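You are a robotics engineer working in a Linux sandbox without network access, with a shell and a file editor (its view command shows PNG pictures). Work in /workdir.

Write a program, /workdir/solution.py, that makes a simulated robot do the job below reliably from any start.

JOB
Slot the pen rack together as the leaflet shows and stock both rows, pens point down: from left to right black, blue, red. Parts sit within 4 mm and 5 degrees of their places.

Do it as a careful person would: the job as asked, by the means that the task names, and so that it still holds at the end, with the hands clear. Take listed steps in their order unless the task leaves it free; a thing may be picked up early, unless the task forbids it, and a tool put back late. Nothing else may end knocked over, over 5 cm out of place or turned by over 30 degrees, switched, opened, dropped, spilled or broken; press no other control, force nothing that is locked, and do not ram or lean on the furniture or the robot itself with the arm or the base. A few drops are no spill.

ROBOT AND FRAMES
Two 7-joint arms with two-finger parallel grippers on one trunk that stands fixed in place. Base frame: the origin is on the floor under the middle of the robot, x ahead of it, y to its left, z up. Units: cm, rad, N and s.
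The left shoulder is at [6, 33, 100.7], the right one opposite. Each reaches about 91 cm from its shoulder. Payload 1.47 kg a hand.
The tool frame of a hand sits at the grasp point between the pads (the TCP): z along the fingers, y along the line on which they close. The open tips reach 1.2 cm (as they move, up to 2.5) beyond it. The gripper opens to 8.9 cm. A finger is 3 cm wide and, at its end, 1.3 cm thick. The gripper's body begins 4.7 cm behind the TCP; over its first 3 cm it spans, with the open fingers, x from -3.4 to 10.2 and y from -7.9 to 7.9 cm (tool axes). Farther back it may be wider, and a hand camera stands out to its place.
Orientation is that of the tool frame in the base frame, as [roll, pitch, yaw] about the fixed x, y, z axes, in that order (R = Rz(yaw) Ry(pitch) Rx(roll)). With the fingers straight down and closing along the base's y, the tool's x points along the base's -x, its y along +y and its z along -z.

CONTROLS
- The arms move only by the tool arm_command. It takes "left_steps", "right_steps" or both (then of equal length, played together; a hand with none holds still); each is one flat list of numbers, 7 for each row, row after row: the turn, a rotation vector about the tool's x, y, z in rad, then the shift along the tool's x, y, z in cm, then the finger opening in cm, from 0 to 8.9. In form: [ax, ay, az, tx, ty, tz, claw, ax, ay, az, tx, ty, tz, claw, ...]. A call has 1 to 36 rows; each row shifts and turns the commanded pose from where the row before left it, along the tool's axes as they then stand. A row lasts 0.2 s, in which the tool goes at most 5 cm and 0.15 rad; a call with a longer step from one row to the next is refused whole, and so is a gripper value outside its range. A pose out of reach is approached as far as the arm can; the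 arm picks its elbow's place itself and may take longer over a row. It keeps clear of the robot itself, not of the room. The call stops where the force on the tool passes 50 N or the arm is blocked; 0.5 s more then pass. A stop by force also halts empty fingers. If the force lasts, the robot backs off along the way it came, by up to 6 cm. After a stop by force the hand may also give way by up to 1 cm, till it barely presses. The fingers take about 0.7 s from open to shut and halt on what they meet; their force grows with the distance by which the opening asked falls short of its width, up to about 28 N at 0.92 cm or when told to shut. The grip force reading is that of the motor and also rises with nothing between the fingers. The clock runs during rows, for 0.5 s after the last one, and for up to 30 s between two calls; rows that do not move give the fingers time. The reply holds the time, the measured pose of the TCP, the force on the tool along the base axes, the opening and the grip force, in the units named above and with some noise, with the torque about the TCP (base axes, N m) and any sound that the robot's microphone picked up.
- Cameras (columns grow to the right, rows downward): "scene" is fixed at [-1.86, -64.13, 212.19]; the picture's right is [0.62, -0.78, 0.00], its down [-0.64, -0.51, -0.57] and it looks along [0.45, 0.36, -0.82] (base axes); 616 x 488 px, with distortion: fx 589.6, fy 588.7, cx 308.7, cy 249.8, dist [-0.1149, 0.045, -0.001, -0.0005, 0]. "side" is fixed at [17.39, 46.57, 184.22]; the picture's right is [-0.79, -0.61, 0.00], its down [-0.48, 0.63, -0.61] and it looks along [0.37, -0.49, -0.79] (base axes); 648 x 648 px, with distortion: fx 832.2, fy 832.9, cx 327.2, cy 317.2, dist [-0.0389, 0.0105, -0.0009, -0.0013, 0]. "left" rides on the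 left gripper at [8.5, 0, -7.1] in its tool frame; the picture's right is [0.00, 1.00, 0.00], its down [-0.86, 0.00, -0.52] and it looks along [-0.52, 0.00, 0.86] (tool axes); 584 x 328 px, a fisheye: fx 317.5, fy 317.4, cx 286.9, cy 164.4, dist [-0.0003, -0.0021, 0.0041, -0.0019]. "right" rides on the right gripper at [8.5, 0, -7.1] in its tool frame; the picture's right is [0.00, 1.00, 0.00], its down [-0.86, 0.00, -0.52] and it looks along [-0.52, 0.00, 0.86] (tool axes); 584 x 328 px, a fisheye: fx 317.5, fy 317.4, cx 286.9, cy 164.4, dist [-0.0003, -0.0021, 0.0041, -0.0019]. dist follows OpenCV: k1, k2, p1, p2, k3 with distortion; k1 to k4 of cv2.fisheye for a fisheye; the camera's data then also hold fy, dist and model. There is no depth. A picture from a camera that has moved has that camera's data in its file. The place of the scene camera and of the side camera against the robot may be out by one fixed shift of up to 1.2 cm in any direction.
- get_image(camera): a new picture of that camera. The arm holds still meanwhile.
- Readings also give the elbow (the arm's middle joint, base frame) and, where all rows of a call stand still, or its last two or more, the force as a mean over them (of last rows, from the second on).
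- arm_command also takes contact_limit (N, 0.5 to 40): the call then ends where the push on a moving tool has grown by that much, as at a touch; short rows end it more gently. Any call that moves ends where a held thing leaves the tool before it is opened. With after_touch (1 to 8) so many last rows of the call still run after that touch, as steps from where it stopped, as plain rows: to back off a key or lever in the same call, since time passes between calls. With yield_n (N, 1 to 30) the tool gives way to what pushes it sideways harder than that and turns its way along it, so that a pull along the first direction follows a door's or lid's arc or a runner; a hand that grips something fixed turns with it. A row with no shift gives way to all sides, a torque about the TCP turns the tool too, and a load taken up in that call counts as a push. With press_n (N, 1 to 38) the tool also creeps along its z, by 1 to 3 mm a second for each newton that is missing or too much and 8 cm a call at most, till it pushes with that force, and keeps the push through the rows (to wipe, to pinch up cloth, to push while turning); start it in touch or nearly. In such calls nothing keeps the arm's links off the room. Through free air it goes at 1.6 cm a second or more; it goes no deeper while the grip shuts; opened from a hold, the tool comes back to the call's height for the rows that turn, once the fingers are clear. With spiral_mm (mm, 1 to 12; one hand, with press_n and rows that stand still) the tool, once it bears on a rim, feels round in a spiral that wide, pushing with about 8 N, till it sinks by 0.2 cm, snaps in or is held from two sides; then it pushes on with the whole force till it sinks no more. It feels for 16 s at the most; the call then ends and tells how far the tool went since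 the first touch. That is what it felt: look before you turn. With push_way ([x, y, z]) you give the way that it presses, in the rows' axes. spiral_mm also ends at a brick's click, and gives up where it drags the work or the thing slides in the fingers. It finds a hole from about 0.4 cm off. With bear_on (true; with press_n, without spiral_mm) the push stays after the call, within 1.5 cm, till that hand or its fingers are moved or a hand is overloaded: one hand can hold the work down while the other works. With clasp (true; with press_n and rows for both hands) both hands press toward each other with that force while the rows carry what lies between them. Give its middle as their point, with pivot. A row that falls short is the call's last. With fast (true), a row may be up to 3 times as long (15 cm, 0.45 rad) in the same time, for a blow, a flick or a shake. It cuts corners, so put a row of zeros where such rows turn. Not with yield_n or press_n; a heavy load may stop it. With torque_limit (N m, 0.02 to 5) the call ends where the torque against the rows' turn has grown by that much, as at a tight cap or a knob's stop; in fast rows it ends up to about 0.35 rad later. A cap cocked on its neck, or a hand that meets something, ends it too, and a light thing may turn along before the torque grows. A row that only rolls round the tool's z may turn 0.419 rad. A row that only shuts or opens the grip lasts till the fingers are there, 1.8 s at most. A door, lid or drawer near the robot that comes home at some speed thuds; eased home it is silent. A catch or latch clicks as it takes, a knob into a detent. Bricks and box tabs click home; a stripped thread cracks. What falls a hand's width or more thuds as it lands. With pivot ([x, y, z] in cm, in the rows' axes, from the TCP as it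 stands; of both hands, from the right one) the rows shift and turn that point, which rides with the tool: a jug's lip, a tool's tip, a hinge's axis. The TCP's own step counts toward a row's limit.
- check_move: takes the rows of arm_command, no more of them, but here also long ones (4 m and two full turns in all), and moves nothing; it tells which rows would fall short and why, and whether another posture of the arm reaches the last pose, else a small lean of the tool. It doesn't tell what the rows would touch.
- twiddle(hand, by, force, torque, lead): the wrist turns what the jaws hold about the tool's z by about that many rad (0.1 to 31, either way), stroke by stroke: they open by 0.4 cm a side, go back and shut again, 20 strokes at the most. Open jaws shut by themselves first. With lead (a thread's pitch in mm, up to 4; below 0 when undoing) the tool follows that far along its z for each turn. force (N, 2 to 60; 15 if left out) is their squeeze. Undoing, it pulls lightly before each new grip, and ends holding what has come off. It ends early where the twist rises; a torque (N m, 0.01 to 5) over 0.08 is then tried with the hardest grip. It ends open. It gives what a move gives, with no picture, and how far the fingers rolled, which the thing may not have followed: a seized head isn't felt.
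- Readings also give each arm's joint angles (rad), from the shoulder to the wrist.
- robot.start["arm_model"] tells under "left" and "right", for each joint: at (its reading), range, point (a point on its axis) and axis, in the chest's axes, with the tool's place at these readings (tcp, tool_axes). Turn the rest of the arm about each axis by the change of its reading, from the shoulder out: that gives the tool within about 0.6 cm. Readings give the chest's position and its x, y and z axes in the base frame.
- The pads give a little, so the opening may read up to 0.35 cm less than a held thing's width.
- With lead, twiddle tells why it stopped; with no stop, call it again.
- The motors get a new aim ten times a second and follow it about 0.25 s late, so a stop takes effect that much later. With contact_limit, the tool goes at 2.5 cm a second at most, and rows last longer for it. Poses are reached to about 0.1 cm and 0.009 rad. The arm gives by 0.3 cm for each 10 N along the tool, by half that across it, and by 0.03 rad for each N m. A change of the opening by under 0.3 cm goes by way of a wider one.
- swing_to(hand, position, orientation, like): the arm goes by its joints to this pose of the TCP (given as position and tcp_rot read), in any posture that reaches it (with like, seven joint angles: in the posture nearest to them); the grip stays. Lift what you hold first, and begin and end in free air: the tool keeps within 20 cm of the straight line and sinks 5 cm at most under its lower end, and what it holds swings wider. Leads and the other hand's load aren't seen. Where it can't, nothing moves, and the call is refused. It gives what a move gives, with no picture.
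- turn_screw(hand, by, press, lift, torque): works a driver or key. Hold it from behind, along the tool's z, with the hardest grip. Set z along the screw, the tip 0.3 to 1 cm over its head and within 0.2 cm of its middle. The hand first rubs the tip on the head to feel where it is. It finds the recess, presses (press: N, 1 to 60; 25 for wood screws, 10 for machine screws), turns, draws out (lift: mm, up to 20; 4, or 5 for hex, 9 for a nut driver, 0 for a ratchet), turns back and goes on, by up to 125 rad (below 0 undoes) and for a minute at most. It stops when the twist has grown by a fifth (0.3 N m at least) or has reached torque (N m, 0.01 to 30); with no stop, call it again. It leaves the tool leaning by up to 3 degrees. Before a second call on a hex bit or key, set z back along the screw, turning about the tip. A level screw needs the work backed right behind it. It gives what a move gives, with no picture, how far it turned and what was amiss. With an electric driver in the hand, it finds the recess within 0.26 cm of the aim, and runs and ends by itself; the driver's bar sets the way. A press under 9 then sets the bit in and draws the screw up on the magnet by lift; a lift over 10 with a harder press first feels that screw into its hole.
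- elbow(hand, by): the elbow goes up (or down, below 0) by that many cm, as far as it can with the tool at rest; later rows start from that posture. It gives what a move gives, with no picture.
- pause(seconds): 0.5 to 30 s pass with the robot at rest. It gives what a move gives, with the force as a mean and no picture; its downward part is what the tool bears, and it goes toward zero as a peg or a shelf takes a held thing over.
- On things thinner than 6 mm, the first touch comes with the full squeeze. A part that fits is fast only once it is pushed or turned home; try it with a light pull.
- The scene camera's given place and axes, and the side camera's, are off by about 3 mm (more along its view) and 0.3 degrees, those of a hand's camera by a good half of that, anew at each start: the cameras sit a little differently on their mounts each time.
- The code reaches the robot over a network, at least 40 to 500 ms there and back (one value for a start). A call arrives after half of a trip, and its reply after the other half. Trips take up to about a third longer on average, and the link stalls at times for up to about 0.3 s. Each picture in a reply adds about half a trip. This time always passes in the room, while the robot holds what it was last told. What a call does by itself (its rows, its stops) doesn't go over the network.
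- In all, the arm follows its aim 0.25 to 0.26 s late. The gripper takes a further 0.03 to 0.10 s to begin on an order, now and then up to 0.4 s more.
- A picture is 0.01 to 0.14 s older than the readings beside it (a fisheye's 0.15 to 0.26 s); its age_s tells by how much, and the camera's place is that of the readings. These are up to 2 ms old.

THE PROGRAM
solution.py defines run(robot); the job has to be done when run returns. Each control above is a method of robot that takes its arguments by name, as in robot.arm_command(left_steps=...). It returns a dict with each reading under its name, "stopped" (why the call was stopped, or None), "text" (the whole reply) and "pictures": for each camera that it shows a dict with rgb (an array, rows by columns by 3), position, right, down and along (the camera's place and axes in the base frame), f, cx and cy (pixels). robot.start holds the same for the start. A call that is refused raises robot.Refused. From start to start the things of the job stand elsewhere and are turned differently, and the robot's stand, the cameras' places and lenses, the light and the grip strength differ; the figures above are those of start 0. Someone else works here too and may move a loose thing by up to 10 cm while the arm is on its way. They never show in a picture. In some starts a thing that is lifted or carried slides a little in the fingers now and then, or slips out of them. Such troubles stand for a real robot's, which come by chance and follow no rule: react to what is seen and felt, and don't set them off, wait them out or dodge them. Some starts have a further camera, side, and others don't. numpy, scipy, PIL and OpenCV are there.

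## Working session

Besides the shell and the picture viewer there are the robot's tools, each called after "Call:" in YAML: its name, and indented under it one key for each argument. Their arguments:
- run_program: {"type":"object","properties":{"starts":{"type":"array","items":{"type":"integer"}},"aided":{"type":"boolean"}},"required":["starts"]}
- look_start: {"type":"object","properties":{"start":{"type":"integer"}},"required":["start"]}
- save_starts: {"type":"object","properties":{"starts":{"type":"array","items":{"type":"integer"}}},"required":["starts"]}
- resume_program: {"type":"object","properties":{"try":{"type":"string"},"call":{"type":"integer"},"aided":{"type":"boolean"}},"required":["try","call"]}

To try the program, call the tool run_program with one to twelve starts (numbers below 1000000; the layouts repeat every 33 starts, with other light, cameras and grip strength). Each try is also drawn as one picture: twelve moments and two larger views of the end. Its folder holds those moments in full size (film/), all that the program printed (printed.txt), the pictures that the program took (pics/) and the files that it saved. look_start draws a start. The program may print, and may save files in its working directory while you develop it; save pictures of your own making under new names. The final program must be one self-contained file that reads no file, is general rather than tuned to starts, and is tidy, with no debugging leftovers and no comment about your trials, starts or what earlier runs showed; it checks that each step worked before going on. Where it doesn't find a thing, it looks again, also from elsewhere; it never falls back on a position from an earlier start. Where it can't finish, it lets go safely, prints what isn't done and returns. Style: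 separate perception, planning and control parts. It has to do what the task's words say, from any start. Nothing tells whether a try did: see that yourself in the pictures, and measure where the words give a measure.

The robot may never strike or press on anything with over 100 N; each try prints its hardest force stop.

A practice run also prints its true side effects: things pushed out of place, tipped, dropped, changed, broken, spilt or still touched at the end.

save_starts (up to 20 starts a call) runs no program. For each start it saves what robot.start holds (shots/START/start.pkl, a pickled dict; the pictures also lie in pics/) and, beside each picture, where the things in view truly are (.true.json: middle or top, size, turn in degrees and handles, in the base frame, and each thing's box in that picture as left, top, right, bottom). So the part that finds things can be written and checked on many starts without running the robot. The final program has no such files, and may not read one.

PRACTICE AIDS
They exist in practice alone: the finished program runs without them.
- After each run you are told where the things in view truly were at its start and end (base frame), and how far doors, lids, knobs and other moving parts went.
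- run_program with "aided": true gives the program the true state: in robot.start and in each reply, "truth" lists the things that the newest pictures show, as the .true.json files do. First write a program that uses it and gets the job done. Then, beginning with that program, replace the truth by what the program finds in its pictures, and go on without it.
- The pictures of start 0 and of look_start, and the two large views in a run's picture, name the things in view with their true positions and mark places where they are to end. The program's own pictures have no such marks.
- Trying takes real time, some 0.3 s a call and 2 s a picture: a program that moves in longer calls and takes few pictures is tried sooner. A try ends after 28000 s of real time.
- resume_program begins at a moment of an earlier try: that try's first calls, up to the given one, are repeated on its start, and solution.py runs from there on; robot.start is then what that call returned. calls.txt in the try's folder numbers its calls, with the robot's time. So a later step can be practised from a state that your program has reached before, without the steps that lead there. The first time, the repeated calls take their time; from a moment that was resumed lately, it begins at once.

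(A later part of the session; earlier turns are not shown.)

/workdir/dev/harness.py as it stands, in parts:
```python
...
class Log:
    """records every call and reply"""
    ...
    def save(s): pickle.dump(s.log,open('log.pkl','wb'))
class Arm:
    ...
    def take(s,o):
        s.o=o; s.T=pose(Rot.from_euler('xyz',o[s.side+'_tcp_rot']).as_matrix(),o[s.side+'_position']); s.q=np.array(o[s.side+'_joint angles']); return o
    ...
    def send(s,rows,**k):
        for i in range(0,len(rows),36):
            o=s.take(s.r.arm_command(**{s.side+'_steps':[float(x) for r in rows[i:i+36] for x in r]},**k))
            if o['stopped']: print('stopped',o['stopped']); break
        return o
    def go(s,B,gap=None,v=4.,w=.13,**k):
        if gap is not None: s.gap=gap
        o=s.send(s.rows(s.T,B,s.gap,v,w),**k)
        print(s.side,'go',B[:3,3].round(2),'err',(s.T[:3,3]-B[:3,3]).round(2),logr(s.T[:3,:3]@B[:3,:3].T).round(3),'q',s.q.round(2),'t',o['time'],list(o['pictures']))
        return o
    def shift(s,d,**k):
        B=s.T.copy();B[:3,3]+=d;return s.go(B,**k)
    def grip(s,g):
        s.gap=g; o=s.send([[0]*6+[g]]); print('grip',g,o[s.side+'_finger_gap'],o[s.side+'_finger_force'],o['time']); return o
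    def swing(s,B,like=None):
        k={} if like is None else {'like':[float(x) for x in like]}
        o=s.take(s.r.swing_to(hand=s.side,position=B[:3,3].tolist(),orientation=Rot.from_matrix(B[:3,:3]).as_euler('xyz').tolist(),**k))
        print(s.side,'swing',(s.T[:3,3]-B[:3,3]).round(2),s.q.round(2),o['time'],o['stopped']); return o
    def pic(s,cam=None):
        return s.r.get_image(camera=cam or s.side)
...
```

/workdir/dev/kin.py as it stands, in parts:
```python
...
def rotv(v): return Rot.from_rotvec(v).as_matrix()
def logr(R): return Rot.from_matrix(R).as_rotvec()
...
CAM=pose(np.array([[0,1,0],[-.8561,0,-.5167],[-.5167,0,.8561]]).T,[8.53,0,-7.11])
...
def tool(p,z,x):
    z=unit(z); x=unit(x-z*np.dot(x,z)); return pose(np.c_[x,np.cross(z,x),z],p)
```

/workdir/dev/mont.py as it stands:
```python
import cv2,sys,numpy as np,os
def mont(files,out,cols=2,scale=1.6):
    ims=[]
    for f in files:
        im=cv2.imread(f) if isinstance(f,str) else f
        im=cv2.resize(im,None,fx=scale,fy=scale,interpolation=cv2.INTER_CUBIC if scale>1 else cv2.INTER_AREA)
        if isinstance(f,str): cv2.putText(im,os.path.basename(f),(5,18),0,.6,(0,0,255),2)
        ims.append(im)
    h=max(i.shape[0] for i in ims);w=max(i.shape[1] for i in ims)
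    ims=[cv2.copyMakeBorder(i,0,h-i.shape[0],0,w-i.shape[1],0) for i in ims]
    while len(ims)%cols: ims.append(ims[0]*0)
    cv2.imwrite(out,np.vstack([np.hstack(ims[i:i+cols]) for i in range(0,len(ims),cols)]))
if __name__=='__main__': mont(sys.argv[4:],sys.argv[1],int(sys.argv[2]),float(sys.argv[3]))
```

View /workdir/v/a.png

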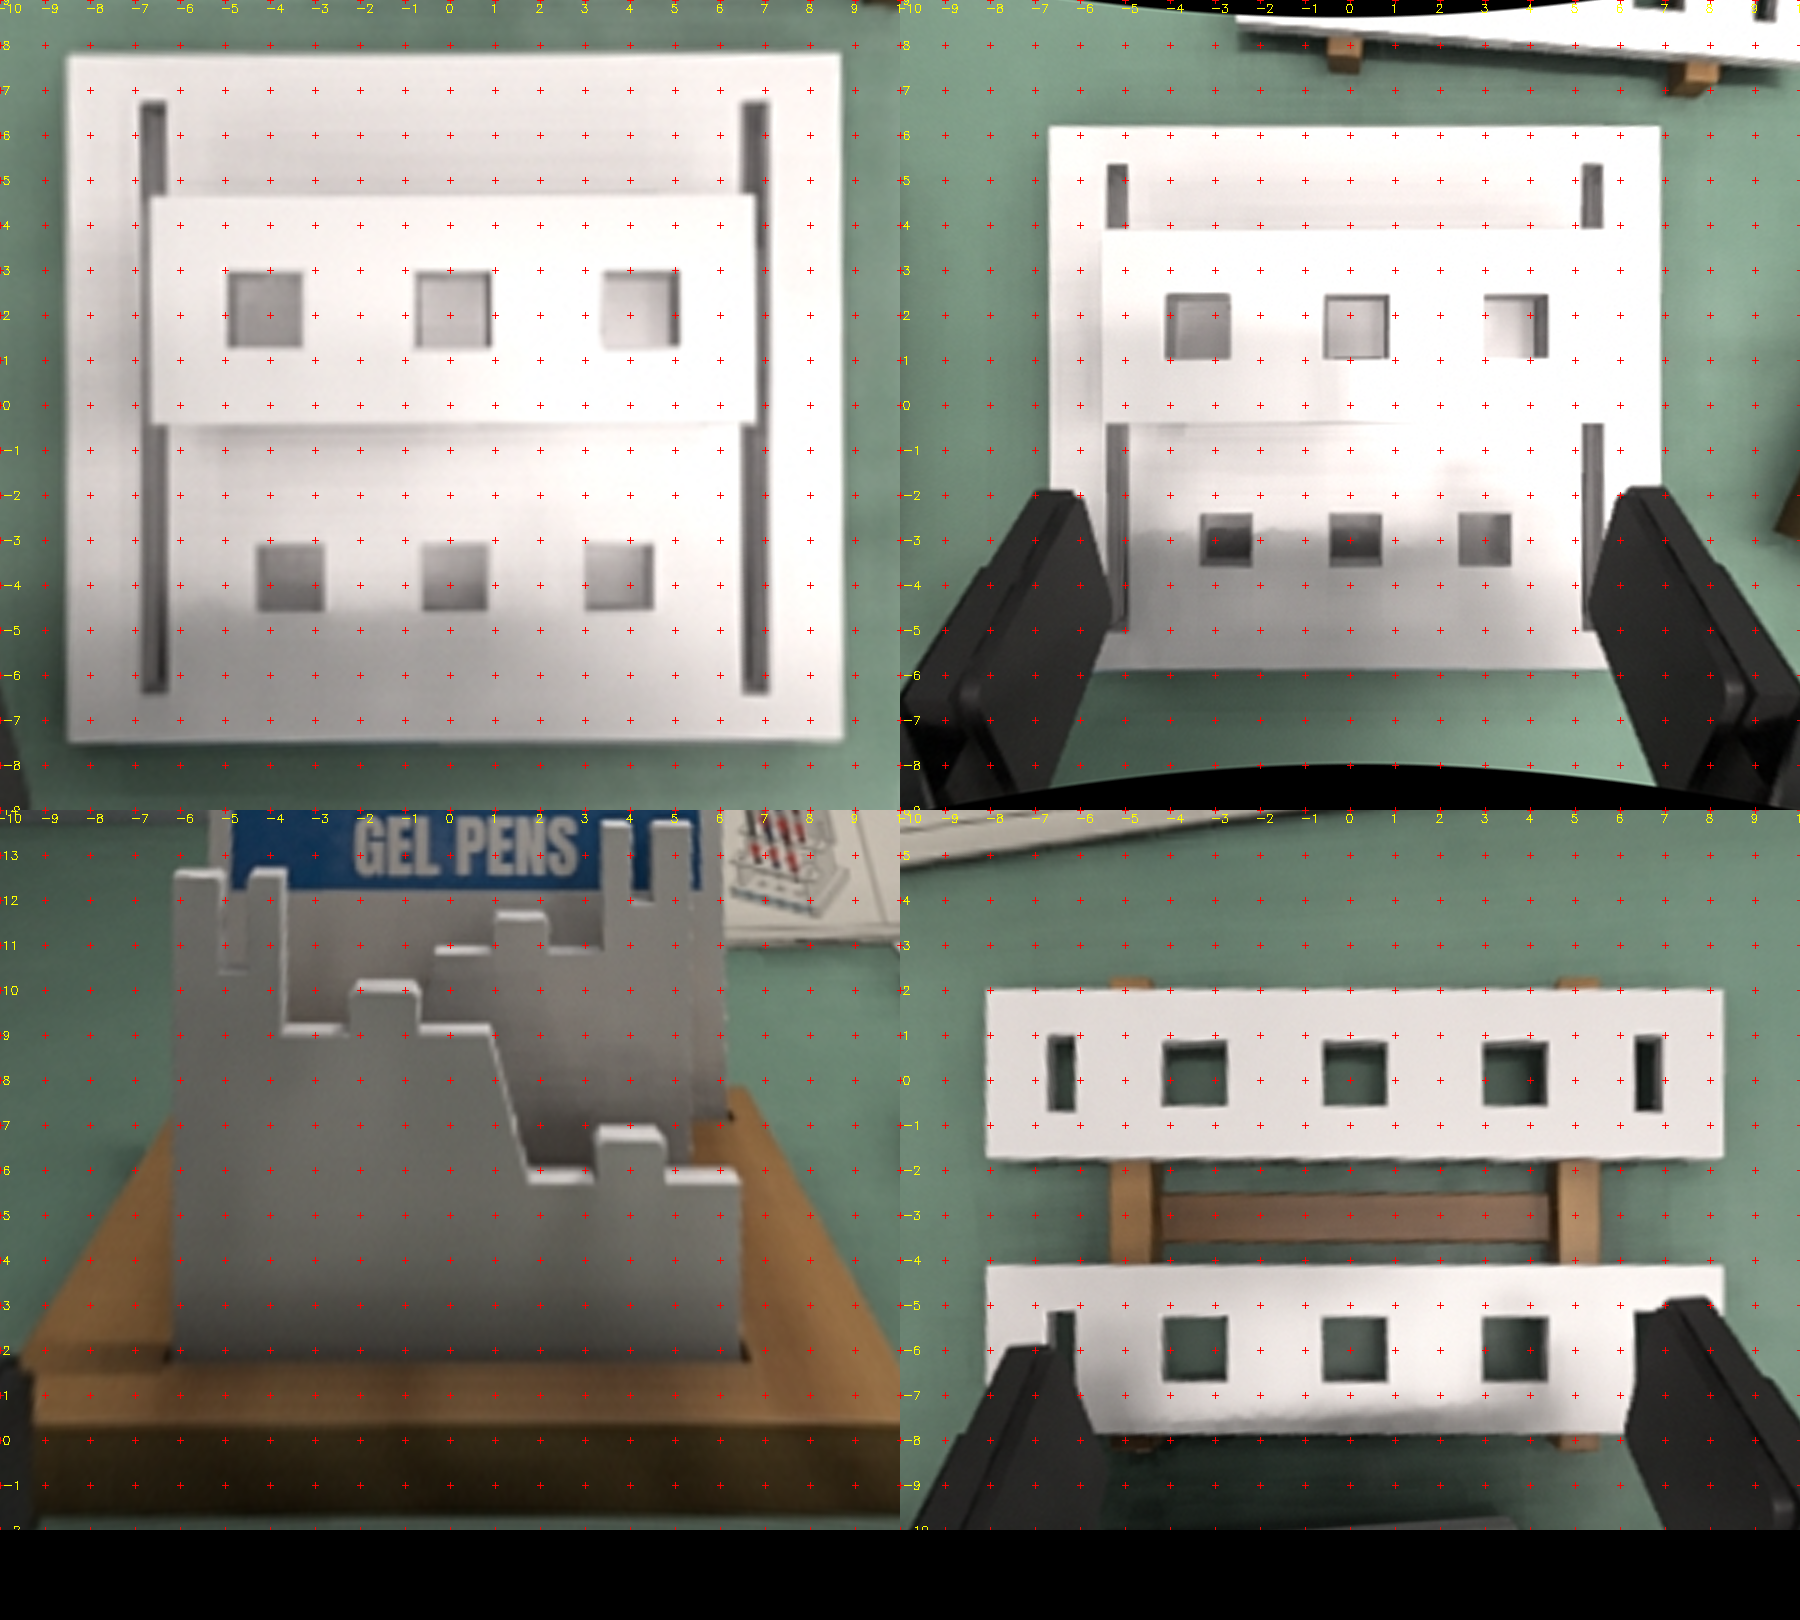

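```bash
cd /workdir; cat >> dev/harness.py <<'E'
def lean(p,x,tilt=0,roll=0):
    """fingers down, tool x toward azimuth x (deg); tilt about tool y (fingers swing toward +x), roll about tool x"""
    a=np.radians(x); T=tool(p,-Z,np.array([np.cos(a),np.sin(a),0]))
    T[:3,:3]=T[:3,:3]@rotv([0,np.radians(tilt),0])@rotv([np.radians(roll),0,0]); return T
def aim(target,dist,x,tilt=0,roll=0):
    T=lean([0,0,0],x,tilt,roll); C=T@CAM; T[:3,3]=np.array(target)-C[:3,2]*dist-C[:3,3]; return T
def settle(a,B,n=1):
    for i in range(n):
        o=a.take(a.r.pause(seconds=0.5)); print('    settle',(a.T[:3,3]-B[:3,3]).round(3),logr(a.T[:3,:3]@B[:3,:3].T).round(4),o[a.side+'_contact_force'])
E
cat > dev/e2.py <<'E'
def body(r):
    L,R=Arm(r,'left'),Arm(r,'right')
    L.shift([0,0,5])
    L.swing(tool([55,25,105],-Z,X),[0.2,0.1,0,1.6,0,1.4,0.2])
    R.swing(tool([50,-40,105],-Z,X),[0,0.1,0,1.6,0,1.4,0])
    b=[61,2,76.]
    def v(a,T):
        a.go(T); settle(a,T,2); a.pic()
    T=aim(b,24,0,15); L.go(T); settle(L,T,4)
    for i in range(3): L.go(T); settle(L,T,2)
    print('zero row'); L.send([[0]*6+[8.9]]); settle(L,T,1)
    print('small steps')
    for i in range(6):
        L.send([[0,0,0,0,0.03,0,8.9]]); settle(L,T,1)
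    for i in range(6):
        L.send([[0,0,0,0,-0.03,0,8.9]]); settle(L,T,1)
    L.pic()
    v(L,aim(b,24,60,5)); v(L,aim(b,24,120,0)); v(L,aim(b,32,90,10));v(L,aim(b,22,0,0)); v(L,aim(b,25,-60,15)); v(L,aim(b,25,-110,15)); v(L,aim(b,30,-45,30))
    # side panel
    L.go(lean([57.1,26.6,98],0,0),gap=3)
    G=lean([57.1,27.6,83.],90,0); A=G.copy(); A[2,3]+=10
    L.go(A); settle(L,A); L.go(A); settle(L,A); L.pic()
    for k in range(5):
        L.send([[0,0,0,0,0,1.,3]]*2); A[2,3]-=2; settle(L,A)
    L.pic(); L.grip(0); settle(L,A); L.pic()
    L.shift([0,0,12],v=2); settle(L,A); o=L.pic(); print([t for t in o['truth'] if t['name']=='side panel'])
    T=lean([61,9,92],0,0); L.go(T); settle(L,T); o=L.pic(); print([t for t in o['truth'] if t['name']=='side panel'])
    p=np.array([61,9,88.])
    for T in (aim(p,24,90,80),aim(p,20,90,65),aim(p,24,70,60),aim(p,24,90,100)):
        v(R,T)
    R.go(lean([50,-30,105],0,0))
    T=lean([57.1,27.6,95],90,0); L.go(T); settle(L,T); L.go(T); settle(L,T); L.go(T); settle(L,T)
    o=L.send([[0,0,0,0,0,1.,0]]*13,contact_limit=4); print(o['text']); settle(L,T)
    L.grip(3); L.shift([0,0,14]); o=L.pic(); print([t for t in o['truth'] if t['name']=='side panel'])
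    for T in (aim(b,24,0,15),aim(b,24,-60,5),aim(b,24,-120,0),aim(b,32,-90,10),aim(b,25,60,15),aim(b,25,110,15)): v(R,T)
    R.go(lean([50,-30,105],0,0))
    # header
    G=lean([66.7,26.6,87.],90,0); A=G.copy(); A[2,3]+=10
    L.go(A); settle(L,A); L.go(A); L.go(G,v=2); L.pic(); L.grip(0); settle(L,G)
    L.shift([0,0,15],v=2); settle(L,A); o=L.pic(); print([t for t in o['truth'] if t['name']=='header panel'])
    T=lean([61,9,96],0,0); L.go(T); settle(L,T); o=L.pic(); print([t for t in o['truth'] if t['name']=='header panel'])
    p=np.array([61,9,88.])
    for T in (aim(p,26,90,80),aim(p,20,90,65),aim(p,24,70,60),aim(p,24,90,100)):
        v(R,T)
    R.go(lean([50,-30,105],0,0))
    # touch the table with the right fingers
    for g in (0,4.5,8.9):
        T=lean([60,-36,78],0,0); R.go(T,gap=g); settle(R,T)
        o=R.send([[0,0,0,0,0,.2,g]]*20,contact_limit=3); print('touch',g,o['right_position'],o['right_contact_force'],o['stopped']); settle(R,T); R.shift([0,0,3])
def run(robot):
    r=Log(robot); np.set_printoptions(precision=3,suppress=True,linewidth=150)
    try: body(r)
    finally: r.save()
E
cat dev/kin.py dev/harness.py dev/e2.py > solution.py
```

```text
(no output)
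```

Call:
run_program:
  starts: [1]
  aided: true

```text
start 1: the program ran to its end; ended at 296 s after 196 calls; force stops 0; side effects: rack header is still touched; picture: runs/006_start1/film.png
truly, at the start (base frame, cm): side panel middle [57.1, 26.6, 80.8], turned 0.0 degrees; hole plate middle [72.9, -3.1, 75.4], turned -94.0 degrees; side panel middle [61.6, 26.6, 80.8], turned -180.0 degrees; hole plate middle [79.1, -3.5, 75.4], turned -94.0 degrees; header panel middle [66.5, 26.6, 80.8], turned -90.0 degrees; click pen middle [57.8, -13.7, 81.7], turned -115.0 degrees; click pen middle [56.2, -17.5, 81.7], turned -45.0 degrees; click pen middle [54.5, -21.1, 81.7], turned 25.0 degrees; click pen middle [62.2, -15.5, 81.7], turned 95.0 degrees; click pen middle [60.3, -19.4, 81.7], turned 165.0 degrees; click pen middle [58.6, -23.3, 81.7], turned -125.0 degrees; panel holder middle [61.6, 26.6, 75.0], turned -90.0 degrees; pen rack base middle [61.0, 2.0, 76.7], turned -90.0 degrees
truly, at the end (base frame, cm): side panel middle [60.9, 26.7, 81.0], turned -1.0 degrees; hole plate middle [72.9, -3.1, 75.4], turned -94.0 degrees; side panel middle [62.8, 28.2, 80.8], turned -179.0 degrees; hole plate middle [79.1, -3.5, 75.4], turned -94.0 degrees; header panel middle [62.6, 8.9, 90.1], turned -180.0 degrees; click pen middle [57.9, -13.6, 81.7], turned -112.0 degrees; click pen middle [56.2, -17.5, 81.7], turned -40.0 degrees; click pen middle [54.5, -21.2, 81.7], turned 21.0 degrees; click pen middle [62.3, -15.5, 81.7], turned 95.0 degrees; click pen middle [60.4, -19.4, 81.7], turned 168.0 degrees; click pen middle [58.4, -23.4, 81.7], turned -130.0 degrees; pen block middle [58.4, -18.4, 76.5], turned -115.0 degrees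; pen rack base middle [61.0, 2.0, 76.7], turned -90.0 degrees; panel holder middle [62.1, 28.2, 75.0], turned -89.0 degrees; plate rest middle [76.0, -3.3, 74.6], turned -94.0 degrees; leaflet middle [95.8, -6.4, 87.3], turned -86.0 degrees
, 0.3, -0.3]
right go [ 50. -30. 105.] err [-0.02  0.07 -0.02] [-0.002  0.    -0.002] q [-0.51 -0.15  0.54  1.94  0.08  1.33  0.  ] t 267.8 []
right go [ 60. -36.  78.] err [-0.12 -0.05 -0.09] [-0.005  0.004  0.002] q [-0.47  0.55  0.44  1.94 -0.35  0.73  0.18] t 271.0 []
    settle [-0.12 -0.05 -0.09] [-0.005  0.004  0.002] [-0.4, 0.5, 0.6]
stopped stopped in row 10 (right hand): the force on the tool changed by as much as was asked; the commanded pose now lies on the row's line, as far along as the tool got
touch 0 [59.87, -36.12, 76.44] [0.2, -0.7, 0.8] stopped in row 10 (right hand): the force on the tool changed by as much as was asked; the commanded pose now lies on the row's line, as far along as the tool got
    settle [-0.18 -0.08 -1.55] [-0.005  0.004  0.002] [-0.2, -0.5, 0.4]
right go [ 59.82 -36.08  79.45] err [0.26 0.21 0.02] [ 0.003  0.    -0.   ] q [-0.47  0.52  0.45  1.93 -0.32  0.77  0.16] t 278.2 []
right go [ 60. -36.  78.] err [-0.12  0.01 -0.06] [-0.002  0.004  0.002] q [-0.46  0.54  0.44  1.94 -0.34  0.73  0.17] t 279.8 []
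    settle [-0.11  0.01 -0.05] [-0.002  0.004  0.002] [0.1, -0.3, 0.4]
stopped stopped in row 10 (right hand): the force on the tool changed by as much as was asked; the commanded pose now lies on the row's line, as far along as the tool got
touch 4.5 [59.72, -36.13, 76.34] [-0.1, -0.1, 0.4] stopped in row 10 (right hand): the force on the tool changed by as much as was asked; the commanded pose now lies on the row's line, as far along as the tool got
    settle [-0.37 -0.09 -1.63] [-0.002  0.002  0.002] [0.0, 0.2, 0.1]
right go [ 59.63 -36.09  79.37] err [ 0.02  0.   -0.18] [0. 0. 0.] q [-0.47  0.51  0.44  1.95 -0.31  0.75  0.15] t 286.4 []
right go [ 60. -36.  78.] err [ 0.1  -0.07  0.14] [-0.002  0.002  0.002] q [-0.45  0.54  0.43  1.93 -0.33  0.74  0.16] t 288.2 []
    settle [ 0.09 -0.07  0.12] [-0.002  0.002  0.002] [0.9, 0.0, 0.1]
stopped stopped in row 17 (right hand): the force on the tool changed by as much as was asked; the commanded pose now lies on the row's line, as far along as the tool got
touch 8.9 [60.08, -36.05, 75.24] [-0.6, 0.1, 0.9] stopped in row 17 (right hand): the force on the tool changed by as much as was asked; the commanded pose now lies on the row's line, as far along as the tool got
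    settle [ 0.08 -0.05 -2.75] [0.    0.002 0.002] [-0.7, -0.1, 0.8]
right go [ 60.08 -36.05  78.25] err [ 0.2   0.13 -0.12] [-0.002 -0.    -0.002] q [-0.44  0.55  0.42  1.92 -0.32  0.74  0.16] t 296.1 []
```

```bash
cd /workdir; cut -c1-210 runs/006_start1/printed.txt | grep -v "^left_\|^right_\|^chest" | head -150; F=($(ls runs/006_start1/pics/*.png | grep -v 000_)); echo ${#F[@]};  python3 dev/mont.py v/a.png 3 1.1 ${F[@]:8:10} ${F[@]:24:8}
```

```text
left go [ 43.29  26.43 113.07] err [ 0.03  0.08 -0.12] [0. 0. 0.] q [ 1.13 -0.46 -0.71  1.88 -0.29  1.61 -2.68] t 1.1 []
left swing [0.05 0.02 0.02] [ 0.2   0.06 -0.04  1.73  0.    1.35  0.16] 5.3 None
right swing [-0.02  0.1   0.01] [-0.12 -0.12 -0.03  1.93 -0.    1.33 -0.16] 9.2 None
left go [61.26  2.   89.98] err [0.14 0.2  0.09] [-0.002 -0.003 -0.002] q [ 0.48  0.46  0.07  1.7  -0.24  0.77  0.69] t 12.4 []
    settle [0.129 0.19  0.08 ] [-0.002 -0.002 -0.002] [-0.1, 0.9, -0.3]
    settle [0.129 0.19  0.08 ] [-0.002 -0.002 -0.002] [-0.1, 0.0, -0.1]
    settle [0.129 0.19  0.08 ] [-0.002 -0.002 -0.002] [0.0, -0.1, 0.4]
    settle [0.129 0.19  0.08 ] [-0.002 -0.002 -0.002] [-0.3, -0.9, 0.3]
left go [61.26  2.   89.98] err [-0.14 -0.03 -0.06] [-0.002 -0.002 -0.002] q [ 0.49  0.45  0.07  1.7  -0.24  0.77  0.7 ] t 19.4 []
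    settle [-0.141 -0.03  -0.06 ] [-0.002 -0.002 -0.002] [-0.2, -0.1, 0.3]
    settle [-0.141 -0.03  -0.06 ] [-0.002 -0.002 -0.002] [0.2, -0.9, 0.0]
left go [61.26  2.   89.98] err [-0.05 -0.1   0.04] [ 0.002  0.006 -0.004] q [ 0.49  0.46  0.07  1.69 -0.24  0.79  0.7 ] t 23.1 []
    settle [-0.051 -0.09   0.05 ] [ 0.004  0.006 -0.003] [-0.2, 0.2, -0.7]
    settle [-0.051 -0.09   0.04 ] [ 0.004  0.006 -0.003] [-0.1, 0.7, -0.2]
left go [61.26  2.   89.98] err [-0.01 -0.05 -0.01] [-0.002 -0.002  0.007] q [ 0.49  0.46  0.07  1.7  -0.24  0.77  0.71] t 26.7 []
    settle [-0.011 -0.06  -0.   ] [-0.002 -0.002  0.007] [-0.1, 0.1, -0.6]
    settle [-0.011 -0.06  -0.   ] [-0.002 -0.002  0.007] [-0.2, 0.0, 0.3]
zero row
    settle [-0.011 -0.06  -0.   ] [-0.002 -0.002  0.007] [0.0, 0.1, -0.7]
small steps
    settle [-0.061 -0.15  -0.   ] [-0.002 -0.002  0.007] [-0.5, -0.7, 0.6]
    settle [-0.071 -0.15  -0.   ] [-0.002 -0.002  0.007] [0.4, -0.2, 0.5]
    settle [-0.141 -0.23   0.12 ] [-0.002 -0.002  0.007] [0.2, 0.1, 1.4]
    settle [-0.051 -0.27  -0.   ] [-0.002 -0.002  0.007] [0.4, 0.3, 0.1]
    settle [-0.091 -0.36  -0.01 ] [-0.002 -0.002  0.007] [-0.7, -0.8, -0.2]
    settle [-0.091 -0.37  -0.11 ] [-0.002 -0.002  0.007] [0.0, 0.1, -0.1]
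    settle [-0.091 -0.37  -0.11 ] [-0.002 -0.002  0.007] [-0.3, -0.5, -0.3]
    settle [-0.021 -0.27  -0.1  ] [-0.002 -0.002  0.007] [0.0, 0.1, -0.9]
    settle [-0.021 -0.27  -0.1  ] [-0.002 -0.002  0.007] [-0.4, 1.0, 0.8]
    settle [-0.121 -0.23  -0.1  ] [-0.002 -0.002  0.007] [0.7, -0.7, -0.3]
    settle [-0.111 -0.23  -0.1  ] [-0.002 -0.002  0.007] [-0.3, 1.0, 0.4]
    settle [-0.071 -0.14  -0.01 ] [-0.002 -0.002  0.007] [-0.5, 0.5, 0.1]
left go [62.34  4.33 89.72] err [ 0.05 -0.05 -0.04] [-0.004 -0.002 -0.006] q [ 0.56  0.62 -0.09  1.39 -0.04  1.13  1.55] t 63.3 []
    settle [ 0.027 -0.035 -0.053] [-0.003 -0.    -0.007] [-0.1, -0.6, -0.2]
    settle [ 0.027 -0.035 -0.053] [-0.003 -0.    -0.007] [0.3, -0.2, 0.6]
left go [59.06  5.35 89.44] err [-0.07 -0.04 -0.02] [-0.001  0.001  0.004] q [ 0.68  0.51 -0.25  1.58  0.14  1.07  2.5 ] t 69.0 []
    settle [-0.065 -0.012 -0.016] [0.001 0.002 0.002] [-0.3, -0.4, 0.0]
    settle [-0.065 -0.012 -0.016] [-0.001  0.001  0.002] [-0.3, -0.9, 0.7]
left go [61.    6.36 97.37] err [ 0.09  0.14 -0.14] [0.001 0.002 0.001] q [ 0.64  0.59 -0.21  1.22 -0.04  1.43  2.05] t 73.9 []
    settle [ 0.08   0.12  -0.107] [0.004 0.002 0.004] [-0.8, 0.2, -0.6]
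    settle [ 0.09   0.12  -0.107] [0.004 0.002 0.004] [0.2, -0.1, 0.5]
left go [63.84  2.   87.72] err [ 0.01 -0.21  0.17] [0. 0. 0.] q [ 0.42  0.74  0.12  1.24 -0.09  1.17  0.54] t 80.5 []
    settle [-0.017 -0.2    0.146] [ 0.001 -0.002 -0.001] [-0.5, 0.3, -0.8]
    settle [-0.017 -0.2    0.156] [ 0.001 -0.002 -0.001] [-0.5, -0.2, -0.7]
left go [61.27  1.53 90.94] err [-0.16  0.07  0.06] [-0.    -0.004  0.001] q [ 0.15  0.48  0.39  1.68 -0.06  0.79 -0.53] t 86.5 []
    settle [-0.159  0.057  0.049] [-0.001 -0.002  0.001] [0.2, -0.2, -0.6]
    settle [-0.159  0.057  0.059] [-0.001 -0.002  0.001] [0.0, 0.2, -0.1]
left go [60.82  1.49 90.94] err [ 0.22  0.15 -0.07] [ 0.004  0.    -0.001] q [ 0.02  0.66  0.58  1.41 -0.1   1.11 -1.39] t 91.8 []
    settle [ 0.214  0.116 -0.081] [0.003 0.001 0.004] [0.0, 0.2, 1.0]
    settle [ 0.214  0.116 -0.081] [0.003 0.001 0.004] [0.9, 0.6, -0.5]
left go [58.7   4.3  95.57] err [ 0.03 -0.03 -0.12] [-0.005 -0.003 -0.002] q [-0.    0.19  0.49  2.08  0.2   0.4  -0.49] t 97.4 []
    settle [-0.022 -0.128 -0.12 ] [-0.003  0.001 -0.003] [-0.9, -0.9, 1.2]
    settle [-0.022 -0.138 -0.11 ] [-0.003  0.001 -0.003] [-1.0, 0.5, -0.2]
left go [57.1 26.6 98. ] err [0.01 0.11 0.25] [ 0.     0.002 -0.   ] q [-0.1   0.14  0.24  1.82 -0.04  1.18  0.15] t 103.1 []
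left go [57.1 27.6 93. ] err [-0.12 -0.02 -0.09] [ 0.    -0.001  0.002] q [ 0.    0.18  0.11  1.94 -0.02  1.03  1.7 ] t 106.5 []
    settle [-0.09 -0.06 -0.05] [ 0.     0.001 -0.002] [-0.6, -0.5, 0.4]
left go [57.1 27.6 93. ] err [ 0.07  0.01 -0.06] [-0.002  0.001  0.   ] q [ 0.    0.18  0.11  1.93 -0.02  1.03  1.69] t 108.8 []
    settle [ 0.05 -0.01 -0.05] [ 0.     0.001 -0.002] [0.1, 0.1, 0.8]
    settle [ 0.12  0.1  -0.07] [ 0.     0.001 -0.002] [0.7, -0.7, -0.6]
    settle [ 0.08  0.22 -0.17] [ 0.     0.001 -0.002] [-0.3, -0.4, 0.6]
    settle [ 0.06  0.16 -0.05] [ 0.     0.001 -0.002] [0.1, 0.6, -0.5]
    settle [ 0.11  0.15 -0.01] [ 0.     0.001 -0.002] [0.0, -0.5, 0.3]
    settle [ 0.05  0.1  -0.17] [ 0.     0.001 -0.002] [0.4, -0.2, -0.5]
grip 0 0.48 26.7 125.4
    settle [ 0.04  0.1  -0.18] [-0.002  0.001 -0.002] [0.2, -0.4, 0.7]
left go [57.14 27.7  94.82] err [0.04 0.1  0.34] [ 0.002 -0.     0.002] q [-0.05  0.16  0.16  1.89 -0.03  1.09  1.69] t 129.4 []
    settle [ 0.08  0.17 12.11] [ 0.     0.001 -0.002] [-0.6, -0.2, -1.3]
[{'name': 'side panel', 'centre': [57.2, 26.7, 93.1], 'size': [0.5, 12.9, 12.4], 'yaw': 0.0, 'tilt': 0, 'foot_top_z': [86.9, 99.3]}, {'name': 'side panel', 'centre': [61.6, 26.6, 80.8], 'size': [0.5, 12.9, 12.4
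left go [61.  9. 92.] err [ 0.15 -0.03 -0.04] [-0.004 -0.002 -0.002] q [ 0.09  0.51  0.4   1.53 -0.21  1.14  0.54] t 134.7 []
    settle [ 0.14 -0.02 -0.03] [-0.002 -0.002 -0.   ] [0.3, 0.2, 0.1]
[{'name': 'side panel', 'centre': [60.1, 9.0, 90.0], 'size': [0.5, 12.9, 12.4], 'yaw': -90.0, 'tilt': 0, 'foot_top_z': [83.7, 96.2]}, {'name': 'side panel', 'centre': [63.1, 25.2, 80.8], 'size': [0.5, 12.9, 12.
right go [61.   -3.56 94.15] err [ 0.11 -0.34 -0.18] [-0.    -0.    -0.002] q [ 0.09  0.58  0.04  1.78  1.52  1.35 -2.35] t 140.7 []
    settle [ 0.09  -0.32  -0.155] [-0.002  0.001 -0.001] [-0.1, 0.8, -0.8]
    settle [ 0.09  -0.32  -0.155] [-0.002  0.001 -0.001] [0.3, -0.7, -0.9]
right go [61.    0.69 93.87] err [ 0.19 -0.02 -0.13] [ 0.001  0.002 -0.005] q [ 0.25  0.52  0.02  1.74  1.36  1.09 -2.14] t 145.1 []
    settle [ 0.03   0.172 -0.056] [-0.002  0.002 -0.004] [-0.9, 0.1, -0.8]
    settle [ 0.03   0.172 -0.056] [-0.002  0.002 -0.004] [0.2, 0.1, -1.1]
right go [57.68 -0.12 98.07] err [-0.04 -0.15 -0.04] [ 0.005 -0.001 -0.   ] q [ 0.36  0.18  0.05  2.07  1.55  0.68 -2.03] t 149.8 []
    settle [-0.002 -0.164 -0.05 ] [ 0.005 -0.002  0.001] [-0.4, -0.3, -0.5]
    settle [-0.002 -0.164 -0.04 ] [ 0.005 -0.002  0.001] [-0.2, 0.3, 0.3]
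stopped stopped in row 6 (right hand): the arm was blocked (hand on something outside); the commanded pose is now the measured one
right go [61.   -4.9  89.48] err [-0.02  1.64  4.94] [-0.184 -0.02  -0.09 ] q [ 0.09  0.59  0.03  1.86  1.71  1.42 -2.49] t 154.9 []
    settle [-0.02   1.654  4.961] [-0.182 -0.021 -0.088] [0.1, -0.1, -0.8]
    settle [-0.03   1.654  4.961] [-0.182 -0.021 -0.088] [1.3, -0.3, -0.7]
right go [ 50. -30. 105.] err [-0.01 -0.06  0.09] [ 0.006 -0.    -0.002] q [-0.07 -0.13  0.12  1.94  0.02  1.33  0.05] t 162.0 []
left go [57.1 27.6 95. ] err [-0.03 -0.02 -0.21] [ 0.    -0.002  0.001] q [-0.    0.16  0.12  1.9  -0.02  1.08  1.7 ] t 165.4 []
    settle [-0.01 -0.06 -0.17] [ 0.002 -0.004 -0.002] [-0.1, -0.7, -0.1]
left go [57.1 27.6 95. ] err [-0.09 -0.01  0.07] [-0.007  0.002  0.   ] q [-0.01  0.16  0.12  1.9  -0.01  1.09  1.68] t 167.8 []
    settle [-0.1  -0.01  0.06] [-0.007  0.002 -0.002] [-0.8, 0.2, -0.8]
left go [57.1 27.6 95. ] err [0.08 0.02 0.06] [ 0.007  0.006 -0.002] q [-0.    0.17  0.12  1.88 -0.03  1.1   1.7 ] t 170.1 []
    settle [0.07 0.03 0.06] [ 0.005  0.006 -0.002] [0.0, -0.5, -1.4]
stopped stopped in row 12 (left hand): the force on the tool changed by as much as was asked; the commanded pose now lies on the row's line, as far along as the tool got
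time: 177.0
left joints allow a turn about the tool's z of: [5.411, -1.396]
hardest press of base, trunk or arm so far: 48 N
stops so far: 1
stopped in row 12 (left hand): the force on the tool changed by as much as was asked; the commanded pose now lies on the row's line, as far along as the tool got
    settle [  0.11   0.03 -10.75] [ 0.003  0.006 -0.002] [0.9, -1.1, 0.9]
grip 3 2.99 0.1 179.5
left go [57.21 27.64 98.25] err [-0.13  0.04  0.04] [0. 0. 0.] q [ 0.01  0.14  0.1   1.82 -0.02  1.18  1.69] t 181.1 []
[{'name': 'side panel', 'centre': [60.9, 26.7, 81.0], 'size': [0.5, 12.9, 12.4], 'yaw': -1.0, 'tilt': 34, 'foot_top_z': [75.5, 86.5]}, {'name': 'side panel', 'centre': [62.7, 28.2, 80.8], 'size': [0.5, 12.9, 12
right go [61.26  2.   89.98] err [ 0.13  0.03 -0.05] [0.002 0.002 0.002] q [ 0.38  0.56  0.28  1.56 -0.39  0.86  0.83] t 184.5 []
    settle [ 0.049  0.01  -0.13 ] [0.002 0.002 0.002] [0.6, -0.1, 0.2]
    settle [ 0.049  0.01  -0.13 ] [0.002 0.002 0.002] [-1.0, -0.1, -0.1]
right go [62.34 -0.33 89.72] err [-0.19  0.08  0.08] [-0.003 -0.002 -0.002] q [ 0.49  0.7   0.11  1.25 -0.17  1.2   1.68] t 190.2 []
    settle [-0.193  0.075  0.077] [-0.002 -0.003  0.   ] [-0.3, -0.1, 0.4]
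    settle [-0.193  0.075  0.067] [-0.002 -0.003  0.   ] [0.7, 0.1, -0.3]
right go [59.06 -1.35 89.44] err [ 0.07 -0.06  0.04] [-0.002  0.003 -0.004] q [ 0.58  0.57 -0.05  1.46  0.03  1.11  2.62] t 196.0 []
    settle [ 0.075 -0.008  0.094] [-0.002  0.005  0.   ] [0.7, -0.8, 0.6]
    settle [ 0.075 -0.008  0.094] [-0.002  0.005  0.   ] [-1.2, 0.1, 0.1]
right go [61.   -2.36 97.37] err [-0.01 -0.08  0.03] [-0.    -0.004  0.   ] q [ 0.57  0.68 -0.02  1.06 -0.14  1.5   2.15] t 201.2 []
    settle [-0.02  -0.08   0.023] [-0.001 -0.004  0.   ] [0.7, -0.5, 0.5]
    settle [-0.02  -0.08   0.023] [-0.001 -0.004  0.   ] [0.2, 0.2, 0.2]
right go [61.27  2.47 90.94] err [-0.16  0.12 -0.04] [ 0.001 -0.005 -0.001] q [ 0.1   0.58  0.56  1.58 -0.23  0.82 -0.37] t 209.3 []
    settle [-0.159  0.113 -0.031] [ 0.004 -0.004 -0.004] [-0.7, 0.0, 0.1]
    settle [-0.159  0.113 -0.041] [ 0.004 -0.004 -0.004] [0.7, -1.1, -0.2]
right go [60.82  2.51 90.94] err [0.04 0.02 0.06] [0.002 0.003 0.002] q [ 0.    0.79  0.75  1.31 -0.27  1.16 -1.25] t 214.8 []
    settle [ 0.054 -0.006  0.059] [0.002 0.002 0.001] [-0.4, 0.0, 0.1]
    settle [ 0.054 -0.006  0.059] [0.002 0.002 0.001] [0.1, -0.4, -0.1]
right go [ 50. -30. 105.] err [ 0.15 -0.1   0.  ] [-0.001 -0.002 -0.004] q [-0.47 -0.15  0.5   1.94  0.07  1.33  0.01] t 221.9 []
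left go [66.7 26.6 97. ] err [0.16 0.05 0.35] [-0.002 -0.006  0.002] q [ 0.04  0.49  0.09  1.36 -0.04  1.28  1.7 ] t 224.1 []
    settle [0.15 0.03 0.33] [-0.002 -0.006  0.   ] [-0.1, 0.4, -0.7]
left go [66.7 26.6 97. ] err [-0.05 -0.16 -0.17] [0.004 0.002 0.   ] q [ 0.04  0.49  0.09  1.38 -0.05  1.28  1.71] t 227.3 []
left go [66.7 26.6 87. ] err [-0.19  0.28 -0.61] [0.002 0.011 0.002] q [ 0.04  0.57  0.08  1.56 -0.05  1.03  1.7 ] t 229.1 []
grip 0 0.5 26.7 231.0
    settle [-0.03  0.19 -0.21] [-0.002  0.004  0.005] [-0.1, -0.1, 0.3]
left go [ 66.67  26.79 101.79] err [-0.18  0.08 -0.16] [-0.     0.    -0.004] q [ 0.05  0.48  0.07  1.25 -0.03  1.41  1.69] t 234.7 []
    settle [-0.21  0.27  4.66] [-0.002  0.002  0.001] [0.2, 0.1, -0.8]
[{'name': 'header panel', 'centre': [66.5, 28.4, 95.7], 'size': [17.6, 0.5, 12.5], 'yaw': -90.0, 'tilt': 0, 'foot_top_z': [89.5, 102.0]}]
left go [61.  9. 96.] err [ 0.08 -0.1   0.04] [-0.002 -0.003  0.004] q [ 0.1   0.48  0.41  1.45 -0.2   1.24  0.53] t 239.9 []
    settle [ 0.03 -0.1   0.03] [-0.002 -0.005  0.004] [0.5, -0.4, -0.9]
[{'name': 'header panel', 'centre': [62.6, 8.9, 90.1], 'size': [17.6, 0.5, 12.5], 'yaw': -180.0, 'tilt': 0, 'foot_top_z': [83.8, 96.4]}]
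right go [61.   -5.07 95.46] err [-0.17  0.18  0.12] [0.002 0.002 0.002] q [-0.28  0.59  0.47  1.81  1.33  1.19 -2.3 ] t 245.9 []
    settle [-0.18   0.147  0.12 ] [-0.     0.003 -0.001] [-0.2, -0.2, 0.5]
    settle [-0.18   0.147  0.12 ] [-0.     0.003 -0.001] [0.1, 0.1, 0.2]
right go [61.    0.69 93.87] err [-0.04 -0.05  0.  ] [-0.    -0.003  0.002] q [-0.09  0.55  0.44  1.76  1.19  0.94 -2.1 ] t 250.5 []
    settle [-0.05  -0.068  0.004] [-0.002 -0.003  0.002] [-0.5, 0.1, 0.2]
    settle [-0.05  -0.068  0.004] [-0.002 -0.003  0.002] [-0.2, -0.3, -0.7]
right go [57.68 -0.12 98.07] err [ 0.12  0.02 -0.18] [-0.002  0.005  0.002] q [-0.06  0.21  0.5   2.06  1.47  0.6  -2.  ] t 255.2 []
    settle [ 0.118  0.026 -0.2  ] [-0.002  0.005  0.004] [0.2, 0.5, -0.2]
    settle [ 0.118  0.026 -0.2  ] [-0.002  0.005  0.004] [0.2, 0.4, 0.8]
stopped stopped in row 6 (right hand): the arm was blocked (hand on something outside); the commanded pose is now the measured one
right go [61.   -4.9  89.48] err [0.03 1.55 4.57] [-0.201 -0.006 -0.093] q [-0.26  0.64  0.45  1.86  1.55  1.22 -2.49] t 260.4 []
    settle [-0.02   1.714  4.821] [-0.188 -0.013 -0.087] [0.1, 0.5, 0.8]
    settle [-0.02   1.714  4.821] [-0.188 -0.013 -0.087] [0.7, 0.3, -0.3]
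right go [ 50. -30. 105.] err [-0.02  0.07 -0.02] [-0.002  0.    -0.002] q [-0.51 -0.15  0.54  1.94  0.08  1.33  0.  ] t 267.8 []
right go [ 60. -36.  78.] err [-0.12 -0.05 -0.09] [-0.005  0.004  0.002] q [-0.47  0.55  0.44  1.94 -0.35  0.73  0.18] t 271.0 []
    settle [-0.12 -0.05 -0.09] [-0.005  0.004  0.002] [-0.4, 0.5, 0.6]
stopped stopped in row 10 (right hand): the force on the tool changed by as much as was asked; the commanded pose now lies on the row's line, as far along as the tool got
touch 0 [59.87, -36.12, 76.44] [0.2, -0.7, 0.8] stopped in row 10 (right hand): the force on the tool changed by as much as was asked; the commanded pose now lies on the row's line, as far along as the tool got
31
```

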